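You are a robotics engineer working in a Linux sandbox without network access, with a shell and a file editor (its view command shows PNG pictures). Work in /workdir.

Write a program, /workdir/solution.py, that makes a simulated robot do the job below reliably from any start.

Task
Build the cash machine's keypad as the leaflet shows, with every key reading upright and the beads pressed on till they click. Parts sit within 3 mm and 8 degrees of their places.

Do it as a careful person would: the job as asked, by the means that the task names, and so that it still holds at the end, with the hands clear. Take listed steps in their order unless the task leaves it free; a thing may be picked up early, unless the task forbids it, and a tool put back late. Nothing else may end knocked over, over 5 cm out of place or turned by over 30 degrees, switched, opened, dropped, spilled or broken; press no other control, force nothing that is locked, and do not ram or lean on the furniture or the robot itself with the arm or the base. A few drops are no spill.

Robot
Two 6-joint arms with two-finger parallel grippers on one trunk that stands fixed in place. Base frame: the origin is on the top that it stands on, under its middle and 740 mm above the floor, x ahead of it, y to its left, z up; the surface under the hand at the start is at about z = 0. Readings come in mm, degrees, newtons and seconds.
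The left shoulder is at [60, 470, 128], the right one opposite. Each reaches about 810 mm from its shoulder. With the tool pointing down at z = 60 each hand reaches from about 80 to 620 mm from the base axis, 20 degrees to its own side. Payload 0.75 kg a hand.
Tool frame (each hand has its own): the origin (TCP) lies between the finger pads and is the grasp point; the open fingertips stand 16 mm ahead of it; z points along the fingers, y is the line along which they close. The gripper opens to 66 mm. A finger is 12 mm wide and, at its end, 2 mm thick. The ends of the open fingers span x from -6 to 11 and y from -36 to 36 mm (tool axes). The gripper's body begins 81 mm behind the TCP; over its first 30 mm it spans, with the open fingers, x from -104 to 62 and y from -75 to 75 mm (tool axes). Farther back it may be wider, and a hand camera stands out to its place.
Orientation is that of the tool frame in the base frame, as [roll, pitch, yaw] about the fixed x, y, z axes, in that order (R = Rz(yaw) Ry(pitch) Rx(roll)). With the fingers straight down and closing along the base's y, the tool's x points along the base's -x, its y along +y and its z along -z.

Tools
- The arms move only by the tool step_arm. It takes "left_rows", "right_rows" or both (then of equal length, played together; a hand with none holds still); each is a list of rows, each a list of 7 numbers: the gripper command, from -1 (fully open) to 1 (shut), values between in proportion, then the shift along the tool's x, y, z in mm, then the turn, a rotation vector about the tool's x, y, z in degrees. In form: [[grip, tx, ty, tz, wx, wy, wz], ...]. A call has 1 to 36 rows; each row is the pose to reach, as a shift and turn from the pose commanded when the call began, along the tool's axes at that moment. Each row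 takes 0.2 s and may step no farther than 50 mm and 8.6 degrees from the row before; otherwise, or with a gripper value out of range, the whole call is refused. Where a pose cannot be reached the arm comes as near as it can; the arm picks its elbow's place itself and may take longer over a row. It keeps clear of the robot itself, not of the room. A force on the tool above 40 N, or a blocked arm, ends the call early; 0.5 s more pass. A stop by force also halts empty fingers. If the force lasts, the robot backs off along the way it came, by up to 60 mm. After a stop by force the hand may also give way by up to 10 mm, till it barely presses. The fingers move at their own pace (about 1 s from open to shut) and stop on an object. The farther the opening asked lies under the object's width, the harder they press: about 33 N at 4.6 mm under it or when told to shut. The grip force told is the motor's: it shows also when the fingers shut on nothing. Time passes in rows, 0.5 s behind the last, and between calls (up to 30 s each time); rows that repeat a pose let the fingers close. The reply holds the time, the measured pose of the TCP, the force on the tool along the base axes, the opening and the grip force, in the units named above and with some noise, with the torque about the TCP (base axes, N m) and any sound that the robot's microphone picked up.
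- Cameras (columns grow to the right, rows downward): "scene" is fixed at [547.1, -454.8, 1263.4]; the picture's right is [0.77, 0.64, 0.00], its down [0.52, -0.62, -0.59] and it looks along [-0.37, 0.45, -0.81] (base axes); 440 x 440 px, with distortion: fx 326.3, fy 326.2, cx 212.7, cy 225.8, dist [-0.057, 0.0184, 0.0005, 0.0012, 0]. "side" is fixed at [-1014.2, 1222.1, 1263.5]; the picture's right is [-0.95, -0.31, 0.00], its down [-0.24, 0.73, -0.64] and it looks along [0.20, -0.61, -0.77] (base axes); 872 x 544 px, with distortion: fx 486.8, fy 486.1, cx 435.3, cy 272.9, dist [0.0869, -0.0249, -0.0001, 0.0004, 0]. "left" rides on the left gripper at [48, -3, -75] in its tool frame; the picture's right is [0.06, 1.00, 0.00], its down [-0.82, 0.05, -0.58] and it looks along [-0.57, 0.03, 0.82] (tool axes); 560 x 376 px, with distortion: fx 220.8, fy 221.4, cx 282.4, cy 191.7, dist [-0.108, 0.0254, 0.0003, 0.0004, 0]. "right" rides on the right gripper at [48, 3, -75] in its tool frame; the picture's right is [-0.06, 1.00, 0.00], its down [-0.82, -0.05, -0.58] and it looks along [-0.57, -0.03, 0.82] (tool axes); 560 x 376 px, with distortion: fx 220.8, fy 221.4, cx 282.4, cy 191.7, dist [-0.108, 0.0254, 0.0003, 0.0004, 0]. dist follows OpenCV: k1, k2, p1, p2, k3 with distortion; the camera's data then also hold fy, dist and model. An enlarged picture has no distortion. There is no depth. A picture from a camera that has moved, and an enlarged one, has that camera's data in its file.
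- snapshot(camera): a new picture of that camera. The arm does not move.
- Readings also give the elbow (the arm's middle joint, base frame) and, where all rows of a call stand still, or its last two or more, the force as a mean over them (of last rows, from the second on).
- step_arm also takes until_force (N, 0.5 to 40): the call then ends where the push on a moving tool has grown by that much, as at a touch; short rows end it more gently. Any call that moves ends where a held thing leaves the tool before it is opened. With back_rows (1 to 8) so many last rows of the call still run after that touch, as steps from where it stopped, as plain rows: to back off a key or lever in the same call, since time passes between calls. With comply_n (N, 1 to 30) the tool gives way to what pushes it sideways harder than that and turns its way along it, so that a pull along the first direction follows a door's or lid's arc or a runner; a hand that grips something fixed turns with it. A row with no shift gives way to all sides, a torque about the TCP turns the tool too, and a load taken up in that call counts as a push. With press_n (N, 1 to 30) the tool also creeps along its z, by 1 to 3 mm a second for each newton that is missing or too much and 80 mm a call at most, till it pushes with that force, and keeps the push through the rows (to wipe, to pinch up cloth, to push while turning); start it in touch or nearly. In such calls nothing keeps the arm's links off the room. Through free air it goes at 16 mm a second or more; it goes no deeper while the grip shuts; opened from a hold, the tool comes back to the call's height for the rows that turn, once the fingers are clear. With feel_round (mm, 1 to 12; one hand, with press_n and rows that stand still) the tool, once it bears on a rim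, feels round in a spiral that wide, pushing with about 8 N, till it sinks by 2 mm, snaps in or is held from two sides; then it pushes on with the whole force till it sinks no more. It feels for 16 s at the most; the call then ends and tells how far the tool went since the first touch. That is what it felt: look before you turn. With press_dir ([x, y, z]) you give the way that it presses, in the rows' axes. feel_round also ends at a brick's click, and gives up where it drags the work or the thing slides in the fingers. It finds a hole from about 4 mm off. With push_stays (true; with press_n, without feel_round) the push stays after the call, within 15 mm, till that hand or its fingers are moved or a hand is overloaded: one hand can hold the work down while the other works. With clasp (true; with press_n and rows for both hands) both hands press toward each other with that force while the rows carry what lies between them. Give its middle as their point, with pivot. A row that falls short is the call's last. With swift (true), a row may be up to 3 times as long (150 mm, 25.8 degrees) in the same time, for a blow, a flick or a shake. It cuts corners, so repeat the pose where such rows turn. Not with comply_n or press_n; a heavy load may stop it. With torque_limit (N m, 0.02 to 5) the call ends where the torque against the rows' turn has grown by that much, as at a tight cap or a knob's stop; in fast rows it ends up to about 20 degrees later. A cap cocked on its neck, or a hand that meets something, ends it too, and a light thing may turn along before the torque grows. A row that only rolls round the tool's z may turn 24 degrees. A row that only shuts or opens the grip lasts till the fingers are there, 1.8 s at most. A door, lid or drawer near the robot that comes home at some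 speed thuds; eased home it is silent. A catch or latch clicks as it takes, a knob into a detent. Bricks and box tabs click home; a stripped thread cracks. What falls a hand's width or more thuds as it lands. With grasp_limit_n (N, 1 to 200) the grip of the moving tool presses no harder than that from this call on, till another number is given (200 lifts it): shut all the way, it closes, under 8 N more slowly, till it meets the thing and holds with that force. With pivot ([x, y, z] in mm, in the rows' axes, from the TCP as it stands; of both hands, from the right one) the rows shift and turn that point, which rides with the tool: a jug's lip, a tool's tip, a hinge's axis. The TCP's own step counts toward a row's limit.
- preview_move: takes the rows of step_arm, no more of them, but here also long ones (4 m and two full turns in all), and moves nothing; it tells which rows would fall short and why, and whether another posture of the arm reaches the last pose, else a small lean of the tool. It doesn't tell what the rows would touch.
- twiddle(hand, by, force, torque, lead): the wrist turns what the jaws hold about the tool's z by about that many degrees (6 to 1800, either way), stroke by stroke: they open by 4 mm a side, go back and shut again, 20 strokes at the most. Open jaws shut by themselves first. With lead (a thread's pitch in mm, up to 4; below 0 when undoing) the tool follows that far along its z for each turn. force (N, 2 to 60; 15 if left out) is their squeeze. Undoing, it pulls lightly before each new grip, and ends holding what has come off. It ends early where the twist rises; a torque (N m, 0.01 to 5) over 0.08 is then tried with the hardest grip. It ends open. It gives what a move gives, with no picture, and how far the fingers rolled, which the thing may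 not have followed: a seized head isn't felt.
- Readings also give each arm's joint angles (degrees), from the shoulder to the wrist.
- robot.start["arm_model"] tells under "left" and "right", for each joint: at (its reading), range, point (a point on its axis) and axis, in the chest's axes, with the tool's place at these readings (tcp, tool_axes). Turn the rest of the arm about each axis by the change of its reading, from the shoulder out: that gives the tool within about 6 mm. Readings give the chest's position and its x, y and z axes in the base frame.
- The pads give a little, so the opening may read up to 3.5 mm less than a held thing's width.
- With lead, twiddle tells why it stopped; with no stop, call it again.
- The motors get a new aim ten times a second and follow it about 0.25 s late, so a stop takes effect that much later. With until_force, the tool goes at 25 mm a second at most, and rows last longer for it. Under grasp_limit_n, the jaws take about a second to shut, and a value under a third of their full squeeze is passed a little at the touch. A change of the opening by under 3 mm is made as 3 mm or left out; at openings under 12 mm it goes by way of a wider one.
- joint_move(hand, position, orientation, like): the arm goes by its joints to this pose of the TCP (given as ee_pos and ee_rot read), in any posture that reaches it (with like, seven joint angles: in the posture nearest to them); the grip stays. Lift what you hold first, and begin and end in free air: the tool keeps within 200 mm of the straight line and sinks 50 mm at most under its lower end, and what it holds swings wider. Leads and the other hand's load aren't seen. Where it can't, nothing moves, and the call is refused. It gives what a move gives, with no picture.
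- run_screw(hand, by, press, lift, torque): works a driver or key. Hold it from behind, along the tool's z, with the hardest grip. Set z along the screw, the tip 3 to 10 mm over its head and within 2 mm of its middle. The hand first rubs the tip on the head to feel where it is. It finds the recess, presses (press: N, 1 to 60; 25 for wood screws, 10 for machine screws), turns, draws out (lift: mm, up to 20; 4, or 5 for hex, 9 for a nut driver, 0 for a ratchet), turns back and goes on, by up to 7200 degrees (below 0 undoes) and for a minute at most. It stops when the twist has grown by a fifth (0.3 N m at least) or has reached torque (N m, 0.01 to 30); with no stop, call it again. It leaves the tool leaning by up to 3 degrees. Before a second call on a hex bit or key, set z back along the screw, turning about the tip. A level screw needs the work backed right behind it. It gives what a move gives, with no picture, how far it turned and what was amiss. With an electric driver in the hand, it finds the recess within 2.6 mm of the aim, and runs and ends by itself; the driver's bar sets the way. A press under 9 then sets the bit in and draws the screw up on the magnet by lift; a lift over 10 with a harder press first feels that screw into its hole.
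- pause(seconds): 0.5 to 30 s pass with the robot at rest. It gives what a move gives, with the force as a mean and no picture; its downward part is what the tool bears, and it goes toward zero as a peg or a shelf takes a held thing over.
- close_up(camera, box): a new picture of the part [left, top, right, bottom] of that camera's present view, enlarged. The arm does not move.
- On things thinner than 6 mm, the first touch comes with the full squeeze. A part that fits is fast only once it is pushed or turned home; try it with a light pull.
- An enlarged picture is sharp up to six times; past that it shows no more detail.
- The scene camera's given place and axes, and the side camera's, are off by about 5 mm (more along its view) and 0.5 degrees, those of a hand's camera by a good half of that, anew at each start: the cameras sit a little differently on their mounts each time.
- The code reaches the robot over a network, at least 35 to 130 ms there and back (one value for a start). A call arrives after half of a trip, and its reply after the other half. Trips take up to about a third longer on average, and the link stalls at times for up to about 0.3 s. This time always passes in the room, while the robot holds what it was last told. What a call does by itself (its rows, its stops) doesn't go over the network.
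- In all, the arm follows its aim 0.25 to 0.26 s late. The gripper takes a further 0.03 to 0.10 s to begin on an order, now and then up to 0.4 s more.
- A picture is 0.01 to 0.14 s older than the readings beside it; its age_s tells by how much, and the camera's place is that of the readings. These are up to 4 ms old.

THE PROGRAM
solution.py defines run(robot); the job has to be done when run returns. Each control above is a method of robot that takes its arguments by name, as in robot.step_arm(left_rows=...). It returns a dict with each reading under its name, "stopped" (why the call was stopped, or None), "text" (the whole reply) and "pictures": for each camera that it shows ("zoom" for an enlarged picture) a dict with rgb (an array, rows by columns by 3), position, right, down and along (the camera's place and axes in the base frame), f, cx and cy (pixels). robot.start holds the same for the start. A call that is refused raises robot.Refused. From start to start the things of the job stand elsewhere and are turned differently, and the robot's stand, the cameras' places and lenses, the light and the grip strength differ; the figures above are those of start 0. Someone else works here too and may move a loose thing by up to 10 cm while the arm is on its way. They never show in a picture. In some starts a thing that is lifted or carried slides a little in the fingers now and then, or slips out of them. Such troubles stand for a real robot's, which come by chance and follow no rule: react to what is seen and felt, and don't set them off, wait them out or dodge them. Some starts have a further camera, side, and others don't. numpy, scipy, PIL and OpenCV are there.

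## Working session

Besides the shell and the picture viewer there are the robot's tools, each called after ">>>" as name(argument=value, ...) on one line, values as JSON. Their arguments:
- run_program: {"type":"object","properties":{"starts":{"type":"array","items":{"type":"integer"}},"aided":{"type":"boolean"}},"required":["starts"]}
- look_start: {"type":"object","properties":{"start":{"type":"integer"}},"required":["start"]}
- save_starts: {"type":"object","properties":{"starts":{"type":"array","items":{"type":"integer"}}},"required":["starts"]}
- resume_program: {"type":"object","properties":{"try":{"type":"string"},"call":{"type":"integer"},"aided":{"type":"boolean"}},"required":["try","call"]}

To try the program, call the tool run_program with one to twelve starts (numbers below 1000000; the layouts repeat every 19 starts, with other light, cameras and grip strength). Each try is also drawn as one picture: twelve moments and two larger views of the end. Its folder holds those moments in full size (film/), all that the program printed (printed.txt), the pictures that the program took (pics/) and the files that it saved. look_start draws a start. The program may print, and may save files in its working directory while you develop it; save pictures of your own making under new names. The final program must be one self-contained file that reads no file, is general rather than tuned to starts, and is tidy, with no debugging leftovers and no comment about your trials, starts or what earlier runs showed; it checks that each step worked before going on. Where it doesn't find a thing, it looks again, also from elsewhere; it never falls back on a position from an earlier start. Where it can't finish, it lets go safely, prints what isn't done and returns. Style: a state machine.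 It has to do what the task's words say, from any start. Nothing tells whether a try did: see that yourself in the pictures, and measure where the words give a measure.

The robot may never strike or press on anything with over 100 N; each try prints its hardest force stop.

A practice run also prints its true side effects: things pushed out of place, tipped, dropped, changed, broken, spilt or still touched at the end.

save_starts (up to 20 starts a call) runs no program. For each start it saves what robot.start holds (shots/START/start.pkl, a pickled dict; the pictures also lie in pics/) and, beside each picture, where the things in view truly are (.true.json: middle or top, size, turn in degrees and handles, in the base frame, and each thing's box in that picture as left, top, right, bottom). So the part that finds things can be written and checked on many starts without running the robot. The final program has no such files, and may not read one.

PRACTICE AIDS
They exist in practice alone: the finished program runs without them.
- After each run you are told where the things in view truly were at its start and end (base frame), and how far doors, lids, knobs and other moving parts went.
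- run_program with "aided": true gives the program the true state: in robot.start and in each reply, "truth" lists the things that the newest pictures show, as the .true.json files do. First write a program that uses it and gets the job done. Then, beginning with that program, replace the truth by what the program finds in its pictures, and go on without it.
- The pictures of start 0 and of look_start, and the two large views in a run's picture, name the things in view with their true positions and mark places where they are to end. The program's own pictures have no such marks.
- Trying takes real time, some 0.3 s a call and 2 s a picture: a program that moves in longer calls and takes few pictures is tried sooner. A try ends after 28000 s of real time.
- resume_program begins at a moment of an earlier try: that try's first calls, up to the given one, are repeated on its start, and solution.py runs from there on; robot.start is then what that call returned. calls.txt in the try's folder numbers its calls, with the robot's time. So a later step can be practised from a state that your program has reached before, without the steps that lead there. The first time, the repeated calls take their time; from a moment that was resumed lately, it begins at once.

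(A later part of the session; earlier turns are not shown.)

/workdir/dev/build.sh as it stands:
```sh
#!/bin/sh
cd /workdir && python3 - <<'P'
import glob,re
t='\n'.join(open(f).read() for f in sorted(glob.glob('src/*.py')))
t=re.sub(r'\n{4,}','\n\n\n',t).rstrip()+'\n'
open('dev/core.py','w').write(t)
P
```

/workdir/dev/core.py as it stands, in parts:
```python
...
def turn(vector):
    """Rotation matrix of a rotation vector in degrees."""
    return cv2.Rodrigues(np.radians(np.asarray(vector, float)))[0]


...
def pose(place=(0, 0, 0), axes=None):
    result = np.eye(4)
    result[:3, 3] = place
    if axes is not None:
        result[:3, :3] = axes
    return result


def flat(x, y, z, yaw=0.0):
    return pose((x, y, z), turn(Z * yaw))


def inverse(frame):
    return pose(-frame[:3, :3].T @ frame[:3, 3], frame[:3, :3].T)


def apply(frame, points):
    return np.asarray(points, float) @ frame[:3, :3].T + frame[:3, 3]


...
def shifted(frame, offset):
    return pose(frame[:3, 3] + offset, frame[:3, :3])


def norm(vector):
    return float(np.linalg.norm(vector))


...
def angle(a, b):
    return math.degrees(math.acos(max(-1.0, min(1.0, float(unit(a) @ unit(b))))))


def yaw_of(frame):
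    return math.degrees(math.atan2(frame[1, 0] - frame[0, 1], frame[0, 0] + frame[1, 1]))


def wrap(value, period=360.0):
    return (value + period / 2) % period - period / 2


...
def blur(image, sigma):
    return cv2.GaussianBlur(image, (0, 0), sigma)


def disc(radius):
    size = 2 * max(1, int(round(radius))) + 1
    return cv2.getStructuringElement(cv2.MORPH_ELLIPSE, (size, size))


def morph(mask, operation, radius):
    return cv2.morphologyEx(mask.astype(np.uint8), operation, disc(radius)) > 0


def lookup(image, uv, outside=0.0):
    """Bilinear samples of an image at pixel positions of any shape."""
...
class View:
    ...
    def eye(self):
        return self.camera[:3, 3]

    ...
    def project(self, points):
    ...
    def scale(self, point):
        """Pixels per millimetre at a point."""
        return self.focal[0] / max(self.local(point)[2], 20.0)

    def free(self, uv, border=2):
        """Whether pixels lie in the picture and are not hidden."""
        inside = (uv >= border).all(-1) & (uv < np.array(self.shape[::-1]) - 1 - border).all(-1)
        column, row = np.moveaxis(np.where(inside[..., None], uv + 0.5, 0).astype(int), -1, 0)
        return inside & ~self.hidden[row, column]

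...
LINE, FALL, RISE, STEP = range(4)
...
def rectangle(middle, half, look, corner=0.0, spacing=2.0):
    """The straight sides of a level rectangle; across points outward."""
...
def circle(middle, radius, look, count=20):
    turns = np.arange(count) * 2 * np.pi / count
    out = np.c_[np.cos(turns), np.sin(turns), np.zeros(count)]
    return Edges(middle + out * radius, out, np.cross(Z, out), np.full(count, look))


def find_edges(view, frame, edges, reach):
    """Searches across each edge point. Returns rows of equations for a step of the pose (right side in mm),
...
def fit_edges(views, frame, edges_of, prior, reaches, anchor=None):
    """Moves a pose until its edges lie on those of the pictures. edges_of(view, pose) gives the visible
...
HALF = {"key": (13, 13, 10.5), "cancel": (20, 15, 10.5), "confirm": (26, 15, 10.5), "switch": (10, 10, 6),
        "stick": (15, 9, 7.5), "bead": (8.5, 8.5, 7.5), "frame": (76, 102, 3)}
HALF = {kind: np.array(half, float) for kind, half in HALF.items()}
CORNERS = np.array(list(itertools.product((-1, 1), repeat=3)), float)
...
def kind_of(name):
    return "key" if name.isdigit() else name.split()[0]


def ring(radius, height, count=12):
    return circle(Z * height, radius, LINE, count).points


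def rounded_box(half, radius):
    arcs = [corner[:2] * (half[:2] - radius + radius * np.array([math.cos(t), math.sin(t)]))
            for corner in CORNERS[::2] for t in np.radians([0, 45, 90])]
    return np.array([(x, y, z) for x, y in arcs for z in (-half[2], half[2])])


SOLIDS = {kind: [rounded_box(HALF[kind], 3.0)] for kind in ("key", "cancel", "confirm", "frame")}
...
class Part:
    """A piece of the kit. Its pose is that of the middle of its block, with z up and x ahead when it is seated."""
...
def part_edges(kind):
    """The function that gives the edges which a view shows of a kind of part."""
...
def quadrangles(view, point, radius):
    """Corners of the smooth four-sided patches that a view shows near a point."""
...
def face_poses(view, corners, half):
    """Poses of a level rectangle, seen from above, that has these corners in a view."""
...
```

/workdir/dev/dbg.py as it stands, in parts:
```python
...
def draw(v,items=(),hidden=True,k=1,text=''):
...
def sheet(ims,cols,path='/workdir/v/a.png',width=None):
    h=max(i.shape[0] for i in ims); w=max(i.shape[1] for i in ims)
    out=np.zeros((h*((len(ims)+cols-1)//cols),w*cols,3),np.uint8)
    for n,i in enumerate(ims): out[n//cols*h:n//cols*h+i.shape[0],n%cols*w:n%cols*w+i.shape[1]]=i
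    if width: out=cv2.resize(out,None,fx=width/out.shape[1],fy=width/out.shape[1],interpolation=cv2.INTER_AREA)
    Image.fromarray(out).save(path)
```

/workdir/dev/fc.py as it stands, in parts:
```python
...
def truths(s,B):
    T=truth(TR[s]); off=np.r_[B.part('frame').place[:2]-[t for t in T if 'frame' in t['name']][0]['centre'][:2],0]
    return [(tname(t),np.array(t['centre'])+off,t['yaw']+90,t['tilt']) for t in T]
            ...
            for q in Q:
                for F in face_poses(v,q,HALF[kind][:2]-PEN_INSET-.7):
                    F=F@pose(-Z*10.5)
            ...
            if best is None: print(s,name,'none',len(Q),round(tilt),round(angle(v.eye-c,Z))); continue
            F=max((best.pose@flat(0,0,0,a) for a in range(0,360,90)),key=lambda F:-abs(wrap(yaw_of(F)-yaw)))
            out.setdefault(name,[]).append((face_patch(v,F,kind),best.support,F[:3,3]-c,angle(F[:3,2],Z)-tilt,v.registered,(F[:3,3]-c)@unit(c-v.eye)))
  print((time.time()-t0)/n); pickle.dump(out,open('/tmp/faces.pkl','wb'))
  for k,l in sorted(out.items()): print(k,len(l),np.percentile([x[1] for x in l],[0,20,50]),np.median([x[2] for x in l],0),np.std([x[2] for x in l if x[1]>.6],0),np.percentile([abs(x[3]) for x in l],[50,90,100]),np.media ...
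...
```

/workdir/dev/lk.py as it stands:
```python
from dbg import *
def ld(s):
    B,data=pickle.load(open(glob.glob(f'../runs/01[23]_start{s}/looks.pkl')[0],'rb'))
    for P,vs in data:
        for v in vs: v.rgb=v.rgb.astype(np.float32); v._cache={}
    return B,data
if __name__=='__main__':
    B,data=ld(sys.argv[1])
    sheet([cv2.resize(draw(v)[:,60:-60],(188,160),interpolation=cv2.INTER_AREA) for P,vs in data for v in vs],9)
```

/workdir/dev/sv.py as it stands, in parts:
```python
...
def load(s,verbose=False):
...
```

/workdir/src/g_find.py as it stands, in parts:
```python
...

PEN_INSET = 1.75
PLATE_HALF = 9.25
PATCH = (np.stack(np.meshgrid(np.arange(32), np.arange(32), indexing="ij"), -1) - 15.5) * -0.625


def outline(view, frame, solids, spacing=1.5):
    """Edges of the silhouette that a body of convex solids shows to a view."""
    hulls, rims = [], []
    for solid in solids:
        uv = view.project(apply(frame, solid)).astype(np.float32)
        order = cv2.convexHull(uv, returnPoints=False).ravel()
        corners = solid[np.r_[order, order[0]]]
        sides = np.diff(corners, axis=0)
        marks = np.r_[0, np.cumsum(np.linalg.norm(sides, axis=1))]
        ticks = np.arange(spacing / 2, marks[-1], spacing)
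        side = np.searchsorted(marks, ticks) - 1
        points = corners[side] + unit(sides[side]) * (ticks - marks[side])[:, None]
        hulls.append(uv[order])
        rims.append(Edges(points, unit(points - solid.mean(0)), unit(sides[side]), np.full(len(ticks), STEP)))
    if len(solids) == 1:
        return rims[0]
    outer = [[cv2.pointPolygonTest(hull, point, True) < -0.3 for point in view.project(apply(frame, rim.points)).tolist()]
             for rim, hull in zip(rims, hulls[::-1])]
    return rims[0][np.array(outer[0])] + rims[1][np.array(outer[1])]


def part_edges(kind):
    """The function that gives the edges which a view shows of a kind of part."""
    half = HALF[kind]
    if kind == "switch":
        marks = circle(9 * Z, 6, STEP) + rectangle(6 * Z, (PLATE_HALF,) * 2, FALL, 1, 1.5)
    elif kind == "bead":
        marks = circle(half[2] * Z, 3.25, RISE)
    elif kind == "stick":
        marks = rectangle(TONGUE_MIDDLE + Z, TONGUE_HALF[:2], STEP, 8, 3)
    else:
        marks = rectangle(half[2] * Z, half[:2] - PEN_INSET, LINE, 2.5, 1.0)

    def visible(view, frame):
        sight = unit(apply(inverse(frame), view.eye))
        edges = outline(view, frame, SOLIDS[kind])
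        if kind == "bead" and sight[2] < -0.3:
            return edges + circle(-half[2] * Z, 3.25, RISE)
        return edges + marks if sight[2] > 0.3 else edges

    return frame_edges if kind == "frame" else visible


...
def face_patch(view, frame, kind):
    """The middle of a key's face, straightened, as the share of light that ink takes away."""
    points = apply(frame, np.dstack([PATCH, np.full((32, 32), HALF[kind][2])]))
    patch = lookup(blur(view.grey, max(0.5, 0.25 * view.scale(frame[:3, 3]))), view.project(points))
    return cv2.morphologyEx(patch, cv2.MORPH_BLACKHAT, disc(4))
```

View /workdir/v/a.png

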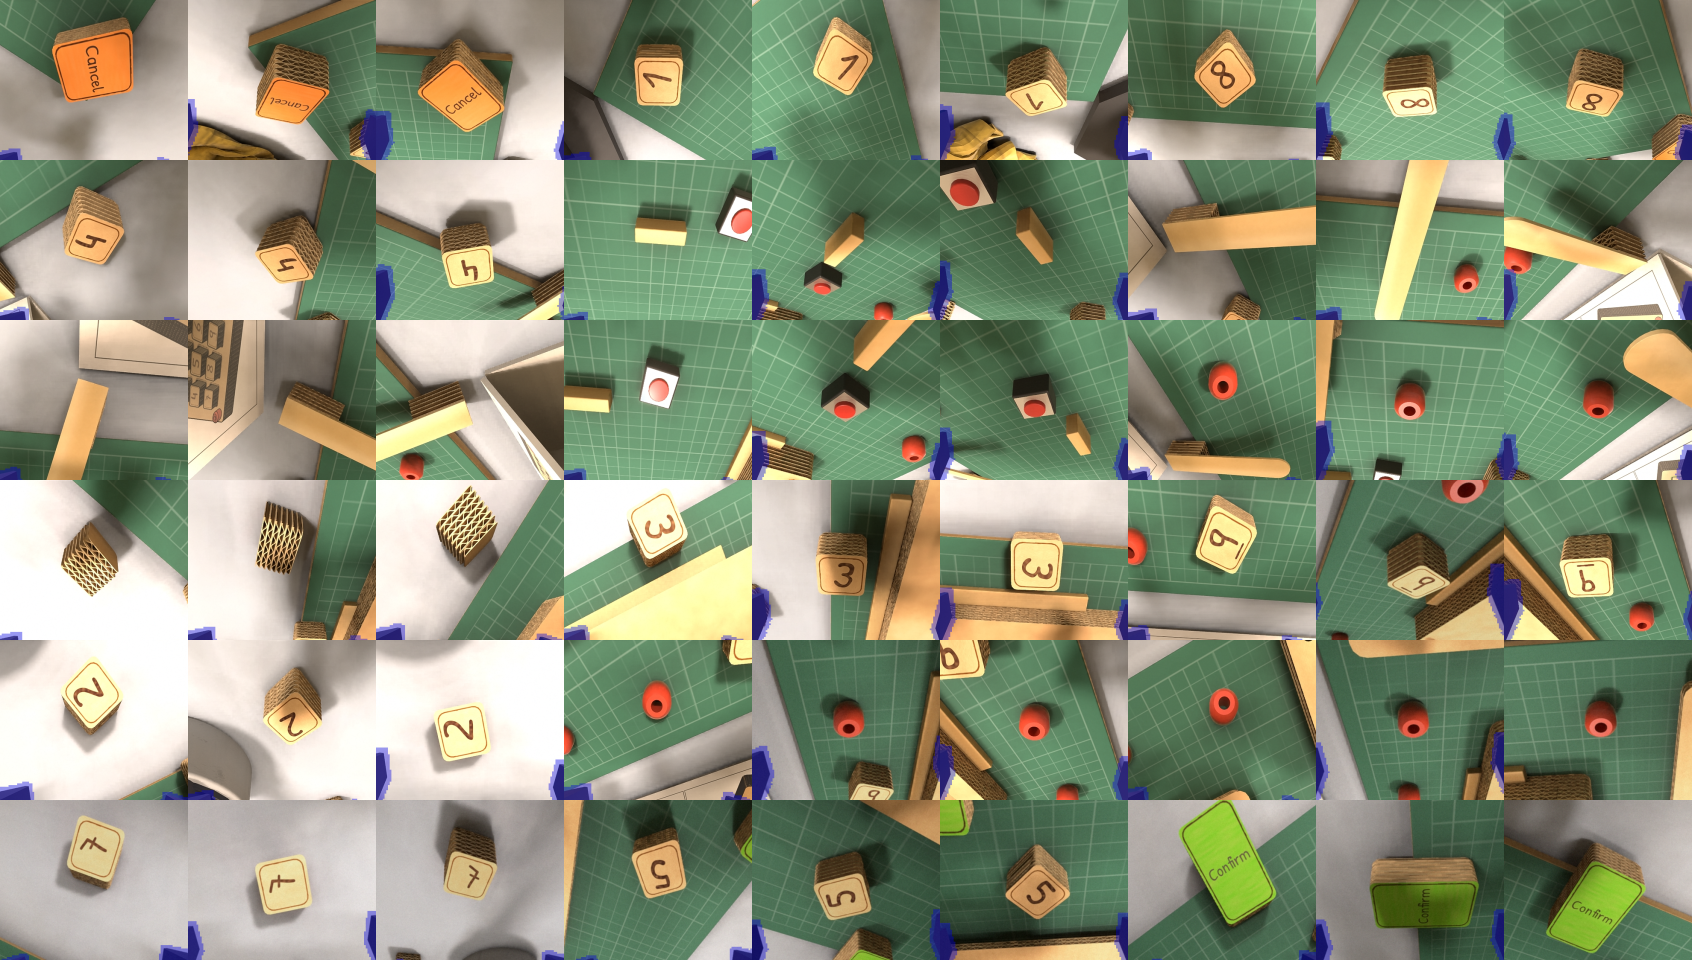

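```bash
cd /workdir; python3 - <<'P'
import re
s=open('src/g_find.py').read()
s=s.replace('''PEN_INSET = 1.75
''','''PEN_INSET = {"key": 1.88, "cancel": 1.4, "confirm": 1.4}
''')
s=s.replace("half[:2] - PEN_INSET,","half[:2] - PEN_INSET[kind],")
s=s.replace('''PATCH = (np.stack(np.meshgrid(np.arange(32), np.arange(32), indexing="ij"), -1) - 15.5) * -0.625''','''PATCH = 11.5 - np.stack(np.meshgrid(np.arange(24), np.arange(24), indexing="ij"), -1)
PATCH_CELL = {"key": (0.8, 0.8), "cancel": (0.5, 1.0), "confirm": (0.5, 1.0)}''')
s=s.replace('''np.dstack([PATCH, np.full((32, 32), HALF[kind][2])]))''','''np.dstack([PATCH * PATCH_CELL[kind], np.full(PATCH.shape[:2], HALF[kind][2])]))''')
s=s.replace("cv2.MORPH_BLACKHAT, disc(4))","cv2.MORPH_BLACKHAT, disc(3))")
open('src/g_find.py','w').write(s)
s=open('dev/fc.py').read()
s=s.replace("-PEN_INSET-.7","-PEN_INSET[kind]-.7").replace("for a in range(0,360,90))","for a in range(0,360,90 if kind=='key' else 180))")
s=s.replace("out.setdefault(name,[])","fits.append((s,name,v,F,c,tilt)); out.setdefault(name,[])").replace("out={};","out={}; fits=[];")
s=s.replace("pickle.dump(out,open('/tmp/faces.pkl','wb'))","pickle.dump(out,open('/tmp/faces.pkl','wb'))")
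open('dev/fc.py','w').write(s)
P
sh dev/build.sh; cd dev; python3 fc.py
```

```text
20 cancel none 4 0 15
24 cancel none 34 0 19
24 cancel none 13 0 36
24 cancel none 12 0 32
24 5 none 4 23 52
24 confirm none 7 0 52
0.04576890886166675
1 15 [0.87 0.89 0.94] [-0.14 -0.15  0.5 ] [2.24 2.72 0.97] [1.83 2.38 3.11] 0.15
2 18 [0.88 0.91 0.99] [-0.27 -0.24  0.3 ] [0.49 0.57 1.12] [2.19 2.97 3.46] -0.27
3 18 [0.86 0.91 0.94] [ 0.02 -0.17  0.47] [2.35 3.08 0.7 ] [1.9  2.33 3.2 ] -0.37
4 15 [0.88 0.89 0.91] [0.18 0.24 0.36] [2.4  3.46 0.92] [1.58 2.72 2.86] -0.4
5 14 [0.87 0.89 0.97] [ 0.04 -0.19  0.72] [0.79 0.32 0.67] [1.23 1.94 2.73] -0.99
6 12 [0.87 0.89 0.92] [0.25 0.02 0.41] [2.84 3.48 0.7 ] [1.95 2.65 2.73] -0.7
7 15 [0.85 0.88 0.94] [-0.    0.18 -0.53] [0.58 1.31 1.29] [2.29 2.89 3.  ] 0.17
8 18 [0.86 0.88 0.93] [-0.03 -0.12  0.22] [2.33 3.05 0.79] [1.48 2.13 2.61] -0.4
9 15 [0.88 0.89 0.93] [ 0.43 -0.11  0.49] [2.33 2.8  0.87] [1.54 2.28 2.56] -0.68
cancel 14 [0.82 0.85 0.89] [ 0.01  0.02 -0.19] [0.56 2.3  0.74] [0.72 2.32 3.16] 0.36
confirm 17 [0.81 0.86 0.91] [ 0.31 -0.31  0.42] [0.64 0.35 0.66] [0.72 1.49 2.26] -0.64
```

View /workdir/v/a.png

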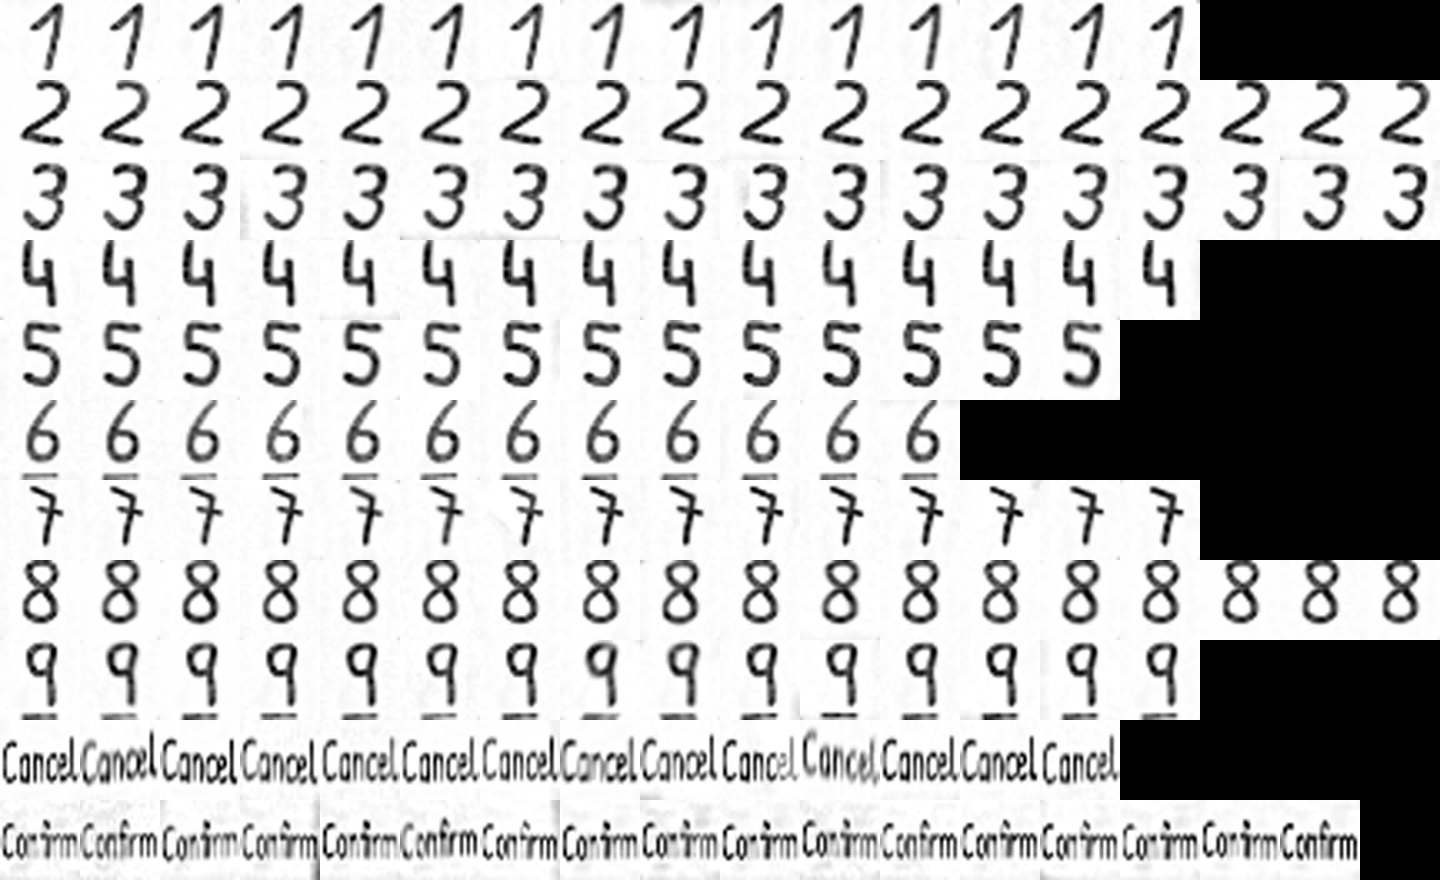

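```bash
cd /workdir/dev; cat > t4.py <<'P'
from fc import *
ims=[]
def crop(v,items,c,r=26,size=400):
    u=v.project(c); h=r*v.scale(c); k=size/(2*h)
    im=draw(v,items,k=k); x,y=((u+.5)*k).astype(int)
    im=cv2.copyMakeBorder(im,size,size,size,size,cv2.BORDER_CONSTANT)
    return im[y+size//2:y+size//2+size,x+size//2:x+size//2+size]
if __name__=='__main__':
  for s,want in((24,'cancel'),(19,'cancel'),(19,'5'),(21,'confirm')):
    B,data=ld(s); T=truths(s,B)
    for P,vs in data:
        name,c,yaw,tilt=min(T,key=lambda t:norm(t[1]-P))
        if name!=want or norm(c-P)>15: continue
        kind=kind_of(name)
        for v in vs:
            best=None
            for q in quadrangles(v,P,30):
                for F in face_poses(v,q,HALF[kind][:2]-PEN_INSET[kind]-.7):
                    f=fit_edges([v],F@pose(-Z*10.5),part_edges(kind),(8,8,8,5,5,5),(1.2,.8,.5))
                    if best is None or f.support>best.support: best=f
            it=[]
            if best and best.support>.6: it=[(apply(best.pose,part_edges(kind)(v,best.pose).points),(0,0,255))]
            ims.append(crop(v,it,c,32 if kind!='key' else 22))
  sheet(ims,3)
P
python3 t4.py
```

```text
(no output)
```

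View /workdir/v/a.png

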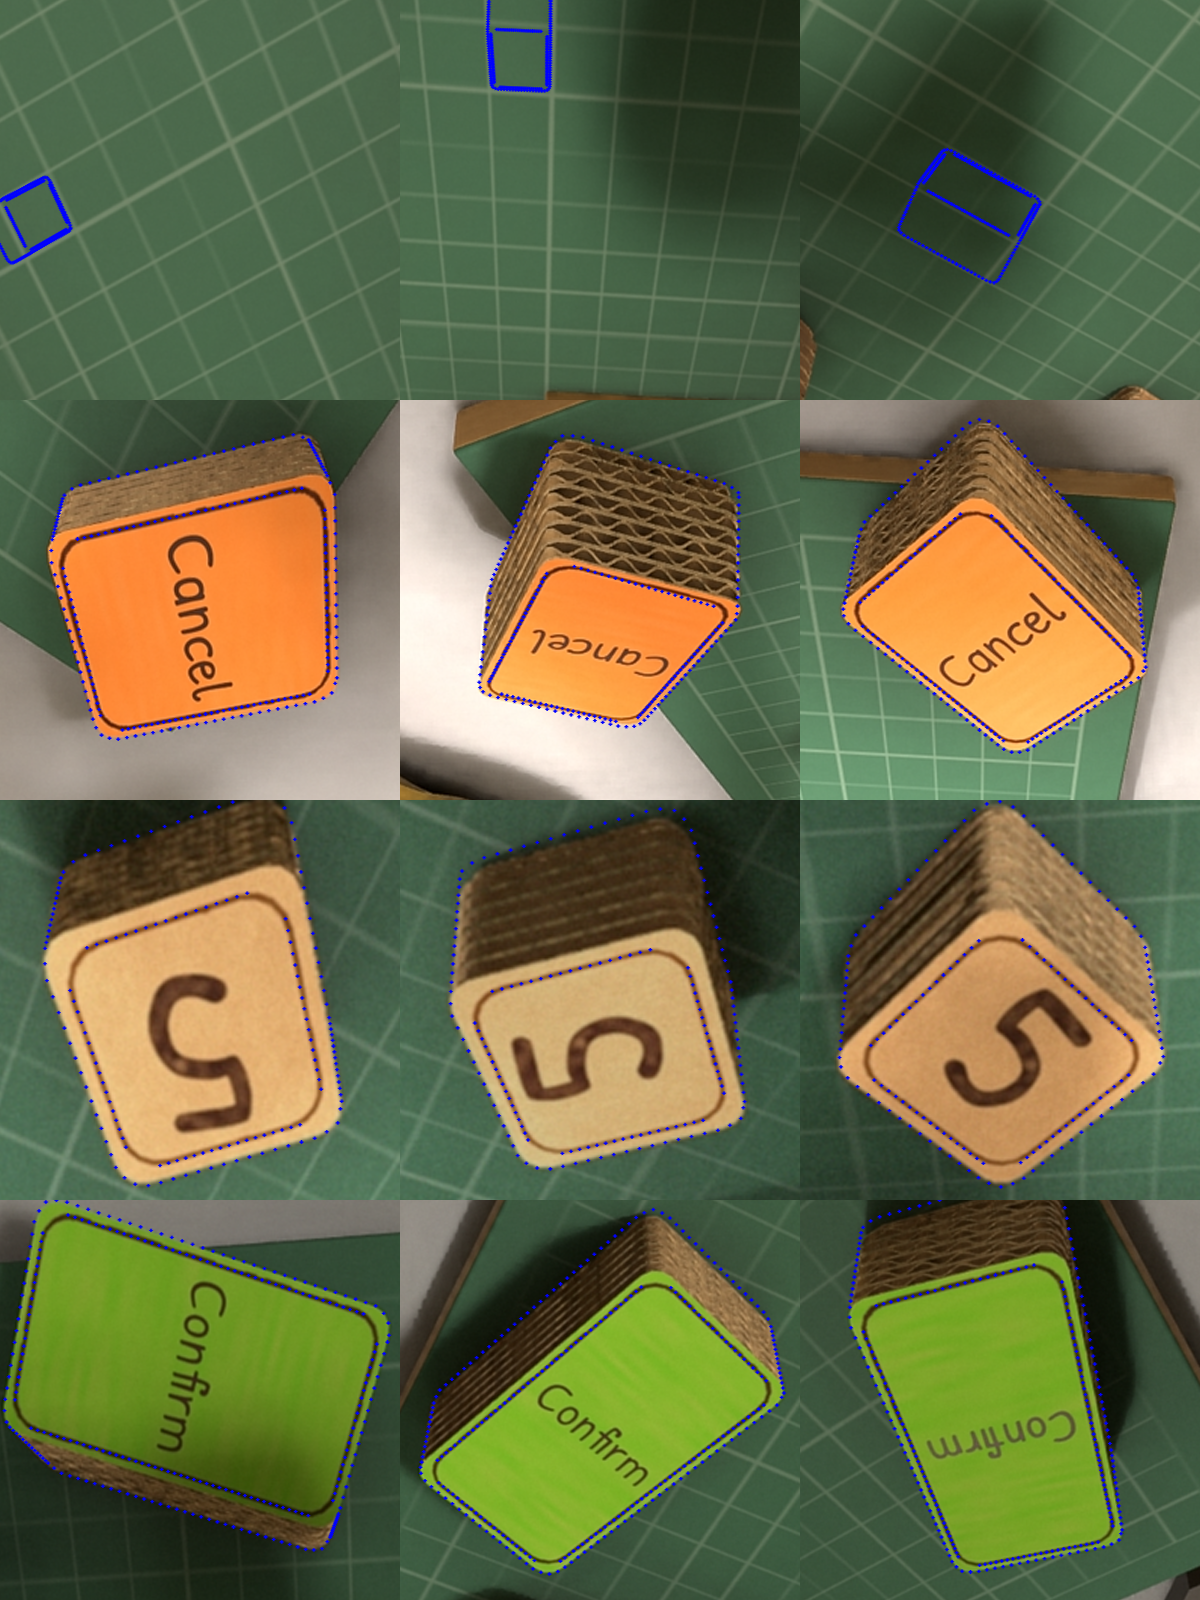

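```bash
cd /workdir/dev; python3 - <<'P'
import pickle,numpy as np
out=pickle.load(open('/tmp/faces.pkl','rb'))
L=[]
for k,l in sorted(out.items()):
    m=np.median([x[0]/x[0].max() for x in l if x[1]>.8],0)
    b=m>(.42 if k.isdigit() else .33)*m.max()
    rows=['%06x'%int(''.join('1' if v else '0' for v in r),2) for r in b]
    h=''.join(rows); L.append('    "%s": "%s"\n%s"%s",'%(k,h[:72],' '*(8+len(k)),h[72:]))
open('/tmp/glyphs.txt','w').write('GLYPHS = {\n'+'\n'.join(L)+'\n}\n')
P
cd ..; python3 - <<'P'
s=open('src/g_find.py').read()
g=open('/tmp/glyphs.txt').read()
s=s.replace('''

def outline(''','''# The writing on the keys, as 24 rows of 24 bits.
'''+g+'''

def outline(''',1)
s=s.replace('''        marks = rectangle(half[2] * Z, half[:2] - PEN_INSET[kind], LINE, 2.5, 1.0)
''','''        marks = rectangle(half[2] * Z, half[:2] - PEN_INSET[kind], LINE, 2.5, 1.5)
''')
s=s.rstrip()+'''


def glyph(name):
    bits = np.unpackbits(np.frombuffer(bytes.fromhex(GLYPHS[name]), np.uint8))
    return bits.reshape(PATCH.shape[:2]).astype(np.float32)


def read_face(view, frame, kind):
    """How well the writing on a face matches a key's, that key's name, and its pose with the writing upright."""
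    patch = cv2.copyMakeBorder(blur(face_patch(view, frame, kind), 0.6), 1, 1, 1, 1, cv2.BORDER_CONSTANT)
    readings = [(float(cv2.matchTemplate(np.rot90(patch, -quarters).copy(), blur(glyph(name), 0.7), cv2.TM_CCOEFF_NORMED).max()),
                 name, quarters)
                for name in GLYPHS if kind_of(name) == kind for quarters in range(0, 4, 1 if kind == "key" else 2)]
    score, name, quarters = max(readings)
    return score, name, frame @ flat(0, 0, 0, 90 * quarters)


def keys_in(view, point, radius):
    """The keys near a point whose faces a view shows, the clearest first."""
    found = []
    for corners in quadrangles(view, point, radius):
        for kind, inset in PEN_INSET.items():
            for face in face_poses(view, corners, HALF[kind][:2] - inset - 0.7):
                frame = face @ pose(-Z * HALF[kind][2])
                if abs(frame[2, 3] - point[2]) < 25:
                    fit = fit_edges([view], frame, part_edges(kind), (8, 8, 8, 5, 5, 5), (1.2, 0.8, 0.5))
                    score, name, frame = read_face(view, fit.pose, kind)
                    if fit.support > 0.55 and score > (0.75 if kind == "key" else 0.6):
                        found.append((score + fit.support, Part(kind, frame, name)))
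    keys = []
    for _, key in sorted(found, key=lambda entry: -entry[0]):
        if all(norm(key.place - other.place) > 18 for other in keys):
            keys.append(key)
    return keys


def resting_axes(kind):
    """Attitudes in which a part may lie on the bench."""
    def spun(axes, period, step=15):
        return [turn(Z * yaw) @ axes for yaw in range(0, period, step)]

    if kind == "bead":
        return [np.eye(3)] + spun(turn(X * 90), 180, 30)
    if kind == "switch":
        leaning = [turn(way * 24) @ axes for way in (X, -X, Y, -Y) for axes in spun(np.eye(3), 90)]
        return spun(np.eye(3), 90) + spun(turn(X * 90), 360) + leaning
    if kind == "stick":
        return [axes for tilt in (0 * X, 15 * Y, -13 * Y, 90 * X, -90 * X) for axes in spun(turn(tilt), 360, 8)]
    lying = spun(turn(X * 90), 180, 12)
    return lying + (spun(np.eye(3), 90) if kind == "key" else spun(turn(Y * 90), 180, 12) + spun(np.eye(3), 180))


WARM, RED, BLACK, PLAIN = range(4)


def painted(kind, frame, eye):
    """Convex pieces of a part with their colours, those at the back first."""
    sight = apply(inverse(frame), eye)
    if kind == "switch":
        body, button = (SOLIDS[kind][0], BLACK), (SOLIDS[kind][1], RED)
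        plate = CORNERS * (PLATE_HALF, PLATE_HALF, 0) + 6 * Z, PLAIN
        return [body, plate, button] if sight[2] > 6 else [button, body]
    return [(solid, RED if kind == "bead" else WARM) for solid in SOLIDS[kind]]


def shape_guesses(kind, views, point, reach, grounds):
    """Resting poses near a point, with how well their silhouettes match the views' colours; the best first."""
    cell, half = (1.5, 48) if kind == "stick" else (1.0, 26 + int(HALF[kind][0]))
    cells = int(reach / cell)
    ticks = np.arange(-half - cells, half + cells + 1) * cell
    level = point + np.dstack([*np.meshgrid(ticks, ticks, indexing="ij"), np.zeros((len(ticks),) * 2)])
    maps = []
    for view in views:
        colours, uv = view.colours, view.project(level)
        card = morph(colours.warm & ~colours.red | colours.lime, cv2.MORPH_CLOSE, 1.2 * view.scale(point))
        masks = np.dstack([card, colours.red, colours.black & ~card & ~colours.red]).astype(np.float32)
        maps.append(np.where(view.free(uv)[..., None], lookup(masks, uv), np.float32(0.3)))
    middle = np.concatenate(SOLIDS[kind]).mean(0)
    guesses = []
    for axes, ground in itertools.product(resting_axes(kind), grounds):
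        lowest = (np.concatenate(SOLIDS[kind]) @ axes[2]).min()
        frame = pose((*(point - axes @ middle)[:2], ground - lowest), axes)
        score = 0
        for view, masks in zip(views, maps):
            labels = np.full((2 * half + 1,) * 2, 255, np.uint8)
            for solid, colour in painted(kind, frame, view.eye):
                rays = apply(frame, solid) - view.eye
                spots = (view.eye + rays * (point[2] - view.eye[2]) / rays[:, 2:] - point)[:, 1::-1] / cell + half
                cv2.fillConvexPoly(labels, cv2.convexHull(np.round(8 * spots).astype(np.int32)), colour, shift=3)
            band = morph(labels < 255, cv2.MORPH_DILATE, 3) & (labels == 255) | (labels == PLAIN)
            shown = [colour for colour in (WARM, RED, BLACK) if (labels == colour).any()]
            for colour in shown:
                pattern = (labels == colour) / (labels == colour).sum() - band / band.sum()
                score = score + cv2.matchTemplate(masks[..., colour], pattern.astype(np.float32), cv2.TM_CCORR) / len(shown)
        best = np.unravel_index(np.argmax(score), score.shape)
        guesses.append((float(score.max()) / len(views), shifted(frame, (*(np.array(best) - cells) * cell, 0))))
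    return sorted(guesses, key=lambda guess: -guess[0])


def fit_shape(kind, views, point, reach, grounds):
    """The best fit of a kind of part to the views near a point, and how convincing it is, from 0 to 1."""
    options = []
    for score, frame in shape_guesses(kind, views, point, reach, grounds)[:12]:
        if score > 0.4:
            fit = fit_edges(views, frame, part_edges(kind), (6, 6, 8, 3, 3, 1.5), (2.5, 1.5, 1.0, 0.6))
            options.append((score * fit.support, fit))
    return max(options, key=lambda option: option[0], default=(0.0, None))
'''
open('src/g_find.py','w').write(s)
P
sh dev/build.sh; cd dev; cat > t5.py <<'P'
from t4 import *
ims=[]; t0=time.time()
for s in [int(a) for a in sys.argv[1:]]:
    B,data=ld(s); T=truths(s,B)
    for P,vs in data:
        name,c,yaw,tilt=min(T,key=lambda t:norm(t[1]-P)); d=norm(c-P)
        K=[[k for k in keys_in(v,P,30)] for v in vs]
        bad=[(k.name,round(wrap(yaw_of(k.pose)-yaw))) for l in K for k in l if norm(k.place-c)<15 and (k.name!=name or abs(wrap(yaw_of(k.pose)-yaw))>8 and tilt<60)]
        if any(K):
            if bad or not all(K): print(s,name,round(tilt),[[k.name for k in l] for l in K],bad)
            continue
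        t=time.time(); R={k:fit_shape(k,vs[:2],P,40 if k=='stick' else 16,(0,8)) for k in('key','cancel','bead','switch','stick')}
        k=max(R,key=lambda k:R[k][0]); sc,f=R[k]
        print(s,len(ims)//2,name,round(d),tilt,'->',{k:round(r[0],2) for k,r in R.items() if r[0]>0},None if f is None else (round(f.support,2),f.pose[:3,3],round(angle(f.pose[:3,2],Z))),round(time.time()-t,1))
        for v in vs[:2]: ims.append(crop(v,[] if f is None else [(apply(f.pose,part_edges(k)(v,f.pose).points),(0,0,255))],P,36,200)); cv2.putText(ims[-1],'%d %s %.2f'%((len(ims)-1)//2,k,sc),(2,14),0,.5,(255,255,0),1)
sheet(ims,8)
P
python3 t5.py 19 21 22
```

```text
19 0 switch 47 0 -> {'key': np.float64(0.15)} (np.float64(0.32), array([328.13, 266.58,  12.15]), 94) 1.6
19 1 stick 15 18 -> {'key': np.float64(0.18), 'cancel': np.float64(0.17), 'stick': np.float64(0.77)} (np.float64(0.96), array([459.22, 245.77,  11.95]), 18) 2.1
19 2 stick 51 18 -> {'key': np.float64(0.26), 'cancel': np.float64(0.17), 'stick': np.float64(0.55)} (np.float64(0.89), array([459.27, 245.87,  11.57]), 18) 2.1
19 3 switch 2 0 -> {} None 1.5
19 4 bead 2 0 -> {'bead': np.float64(0.47), 'switch': np.float64(0.16)} (np.float64(0.62), array([409.6 , 206.38,  15.38]), 0) 1.7
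19 5 6 4 90 -> {'key': np.float64(0.62), 'cancel': np.float64(0.2), 'stick': np.float64(0.17)} (np.float64(0.76), array([144.79, 142.2 ,  11.54]), 91) 2.1
19 6 bead 2 0 -> {'bead': np.float64(0.62), 'switch': np.float64(0.2)} (np.float64(0.73), array([413.37,   1.58,  15.53]), 1) 1.7
19 7 bead 72 0 -> {'bead': np.float64(0.61), 'switch': np.float64(0.22)} (np.float64(0.73), array([406.51, -70.59,  15.78]), 1) 1.7
21 8 4 6 90 -> {'key': np.float64(0.25)} (np.float64(0.57), array([279.64, 356.96,  12.39]), 91) 1.5
21 6 90 [[], ['6'], []] []
21 9 stick 28 0 -> {'key': np.float64(0.15), 'cancel': np.float64(0.17), 'stick': np.float64(0.56)} (np.float64(0.92), array([348.65, 150.85,  14.93]), 0) 2.0
21 10 stick 18 0 -> {'key': np.float64(0.3), 'cancel': np.float64(0.25), 'stick': np.float64(0.56)} (np.float64(0.93), array([348.72, 150.42,  15.29]), 1) 1.9
21 11 switch 3 0 -> {'bead': np.float64(0.18), 'switch': np.float64(0.5)} (np.float64(0.74), array([433.28,   1.52,  13.54]), 4) 1.6
21 12 bead 56 0 -> {'bead': np.float64(0.64), 'switch': np.float64(0.19)} (np.float64(0.77), array([445.7 , -91.32,  16.25]), 95) 1.8
21 13 bead 2 0 -> {'bead': np.float64(0.57), 'switch': np.float64(0.21)} (np.float64(0.67), array([ 418.68, -140.18,   15.39]), 2) 1.9
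21 14 bead 2 0 -> {'bead': np.float64(0.64), 'switch': np.float64(0.2)} (np.float64(0.72), array([ 457.9 , -187.91,    7.54]), 1) 1.9
21 7 90 [[], [], ['7']] []
21 15 5 6 90 -> {'key': np.float64(0.66), 'cancel': np.float64(0.26), 'stick': np.float64(0.16)} (np.float64(0.81), array([ 147.88, -328.95,   12.29]), 90) 2.0
22 16 1 3 90 -> {'key': np.float64(0.67), 'cancel': np.float64(0.25), 'stick': np.float64(0.17)} (np.float64(0.74), array([525.65, 146.04,  12.14]), 88) 2.4
22 17 stick 52 0 -> {'key': np.float64(0.35), 'cancel': np.float64(0.38), 'stick': np.float64(0.44)} (np.float64(0.86), array([448.68, 113.97,  15.54]), 1) 2.3
22 18 stick 28 0 -> {'key': np.float64(0.19), 'cancel': np.float64(0.15), 'stick': np.float64(0.45)} (np.float64(0.81), array([442.92, 114.04,  15.04]), 0) 2.2
22 19 stick 14 0 -> {'key': np.float64(0.24), 'cancel': np.float64(0.23), 'stick': np.float64(0.64)} (np.float64(0.91), array([446.9 , 114.15,  14.91]), 1) 2.2
22 20 switch 3 0 -> {'bead': np.float64(0.25), 'switch': np.float64(0.36)} (np.float64(0.74), array([464.6 ,  -4.97,  13.51]), 3) 1.8
22 21 switch 60 0 -> {'bead': np.float64(0.83), 'switch': np.float64(0.26)} (np.float64(0.99), array([515.7 , -36.75,   9.26]), 4) 1.8
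22 22 bead 5 90 -> {'bead': np.float64(0.71), 'switch': np.float64(0.18)} (np.float64(0.81), array([ 520.24, -115.06,    8.13]), 91) 1.8
22 23 bead 3 0 -> {'bead': np.float64(0.64), 'switch': np.float64(0.22)} (np.float64(0.73), array([ 450.8 , -128.72,   15.19]), 1) 1.8
22 confirm 0 [[], ['confirm'], ['confirm']] []
```

View /workdir/v/a.png

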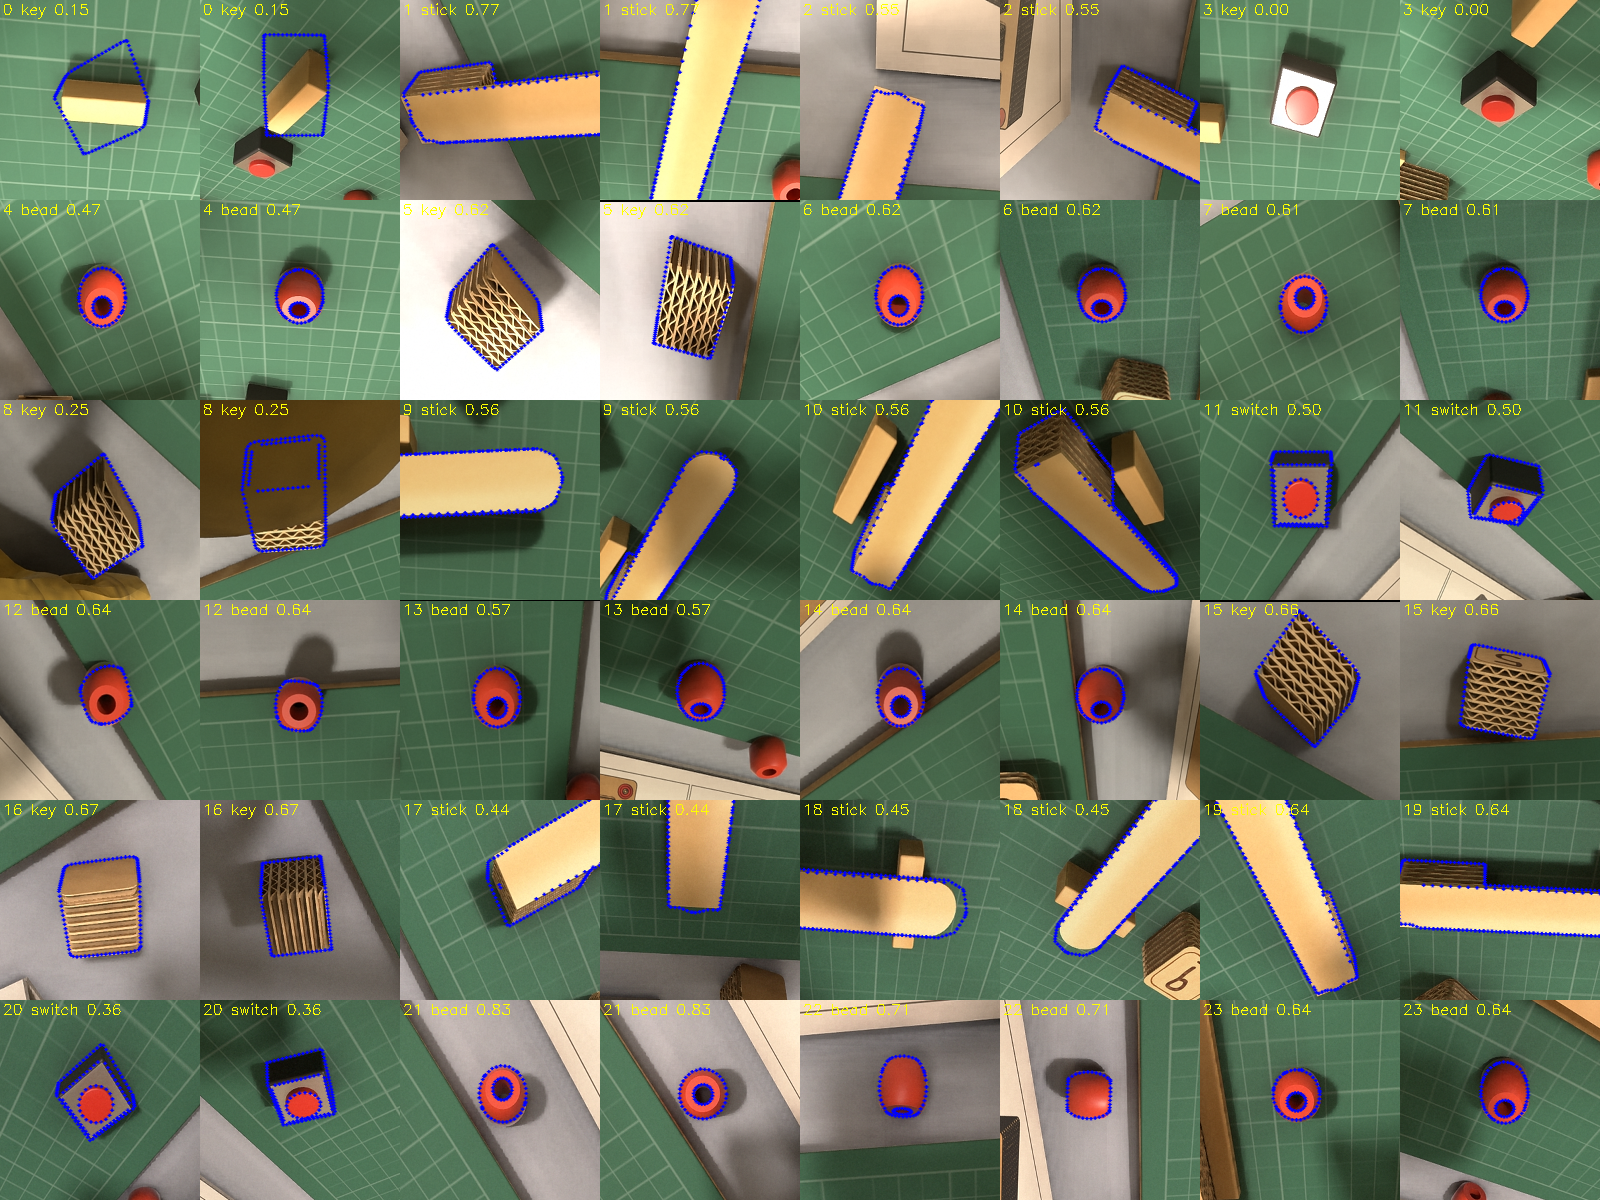

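```bash
cd /workdir/dev; cat > t6.py <<'P'
from t4 import *
from scipy.optimize import minimize
L={'bead':[],'switch':[],'key':[],'stick':[]}
for s in (19,21,22,24,29):
    B,data=ld(s); T=truths(s,B)
    for P,vs in data:
        name,c,yaw,tilt=min(T,key=lambda t:norm(t[1]-P)); kind=kind_of(name)
        if kind not in L or tilt>1 or (norm(c-P)>15 and kind!='stick') or norm(c-P)>40: continue
        F=flat(*c[:2],(8 if c[2]>HALF[kind][2]+5 else 0)+HALF[kind][2],yaw)
        if kind=='stick': F=F@pose((33.5,0,0))
        for v in vs:
            if not v.registered: continue
            f=max((fit_edges([v],shifted(F,(a,b,0)),part_edges(kind),(.05,.05,3,3,3,.05),(2.5,1.5,1,.6)) for a in(-1.5,1.5) for b in(-1.5,1.5)),key=lambda f:f.support)
            if f.support>.6: L[kind].append((v,f.pose))
def bead(x):
    zs=np.linspace(-1,1,7); S=[np.concatenate([ring(x[0]-(x[0]-x[1])*abs(z)**x[4],z*x[2],24) for z in zs])+Z*(x[2]-7.5)]
    return lambda v,F: outline(v,F,S)+circle((2*x[2]-7.5)*Z,x[3],RISE)
def switch(x):
    S=[CORNERS*(x[0],x[0],x[1]/2)+Z*(x[1]/2-6),np.r_[ring(x[3],x[1]-6,16),ring(x[3],x[4]-6,16)]]
    return lambda v,F: outline(v,F,S)+circle((x[4]-6)*Z,x[3],STEP)+rectangle((x[5]-6)*Z,(x[2],)*2,FALL,1,1.5)
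def key(x):
    S=[rounded_box(np.array([x[0],x[0],x[1]/2]),x[2])+Z*(x[1]/2-10.5)]
    return lambda v,F: outline(v,F,S)+rectangle((x[4]-10.5)*Z,(x[3],)*2,LINE,2.5,1.5)
def stick(x):
    t=np.radians(np.linspace(90,270,9)); tip=np.c_[-x[0]+x[1]+x[1]*np.cos(t),x[1]*np.sin(t)]
    top=np.r_[tip,[(15,x[1]),(15,-x[1])]]
    S=[CORNERS*(15,x[3],7.5),np.array([(*p,z) for p in top for z in(7.5,x[2]-7.5)])]
    return lambda v,F: outline(v,F,S)
for kind,m,x0 in(('bead',bead,[8.5,6,7.5,3.25,2]),('switch',switch,[10,12,9.25,6,15,12]),('key',key,[13,21,3,11.12,21]),('stick',stick,[82,9,17,9])):
    D=L[kind][::max(1,len(L[kind])//14)]
    def cost(x):
        e=m(x); c=0
        for v,F in D:
            f=fit_edges([v],F,e,(.05,.05,3,3,3,.05),(1,.6)); _,miss,fo,ins=find_edges(v,f.pose,e(v,f.pose),.8)
            c+=np.where(fo,miss**2/(miss**2+.3**2),1)[ins].mean()
        return c/len(D)
    x0=np.array(x0,float); r=minimize(cost,x0,method='Nelder-Mead',options=dict(maxfev=130,initial_simplex=np.r_[[x0],x0+.4*np.eye(len(x0))]))
    print(kind,len(D),cost(x0),r.x,r.fun,flush=True)
P
time python3 t6.py
```

```text
bead 23 0.33969123328422296 [8.8  6.16 6.86 3.24 3.02] 0.2268799288841072
switch 11 0.3155702111670705 [ 9.79 11.43  9.12  5.97 14.25 11.93] 0.1384775133790309
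key 15 0.281893116967405 [13.19 20.08  3.08 11.37 19.83] 0.14945159748432335
stick 18 0.09448160402730975 [82.05  9.01 16.72  9.18] 0.07266777543381828
real	0m48.427s
user	0m47.867s
sys	0m0.699s
```

```bash
cd /workdir/dev; cat > t7.py <<'P'
from t4 import *
ims=[];R=[]
for s in (19,21,22,24,29):
    B,data=ld(s); T=truths(s,B)
    for P,vs in data:
        name,c,yaw,tilt=min(T,key=lambda t:norm(t[1]-P)); kind=kind_of(name)
        if kind not in('key','cancel','confirm') or tilt>1 or norm(c-P)>15: continue
        for v in vs:
            K=[k for k in keys_in(v,P,30) if k.name==name]
            if not K or not v.registered: continue
            h=HALF[kind]; F=flat(*K[0].place,yaw_of(K[0].pose))
            e=lambda v,F: rectangle(h[2]*Z,h[:2],STEP,3.5,1)
            f=fit_edges([v],F,e,(.02,.02,3,3,3,3),(.8,.6,.5,.5))
            if f.support<.8: continue
            g=8 if c[2]>15 else 0
            pen=rectangle(h[2]*Z,h[:2]-PEN_INSET[kind],LINE,3,1); D,m,fo,_=find_edges(v,f.pose,pen,.7)
            S=(D[:,3:]@f.pose[:3,:3]*pen.across).sum(1); side=[np.median((m/S)[fo&(pen.across@a>.9)]) for a in(X,-X,Y,-Y)]
            o=outline(v,f.pose,SOLIDS[kind]); o=o[o.points[:,2]<-10.4]; D,m,fo,_=find_edges(v,f.pose,o,1.5); u=fo&(np.abs(D[:,5])>.3)
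            R.append((kind=='key',g,f.pose[2,3]-10.5-g,np.median((m/D[:,5])[u]) if u.sum()>5 else np.nan,*side,norm(v.eye-c)))
            if len(ims)<6 and kind=='key' and g==0 and u.sum()>10: ims.append(crop(v,[(apply(f.pose,(e(v,F)[::3]+outline(v,f.pose,SOLIDS[kind])).points),(0,0,255))],f.pose[:3,3],20,500))
R=np.array(R)
for k in(1,0):
  for g in(0,8):
    r=R[(R[:,0]==k)&(R[:,1]==g)]; print(k,g,len(r),np.nanmedian(r[:,2:],0),np.nanstd(r[:,2:],0))
sheet(ims,3)
P
time python3 t7.py 2>/dev/null
```

```text
real	0m1.960s
user	0m2.053s
sys	0m0.201s
```

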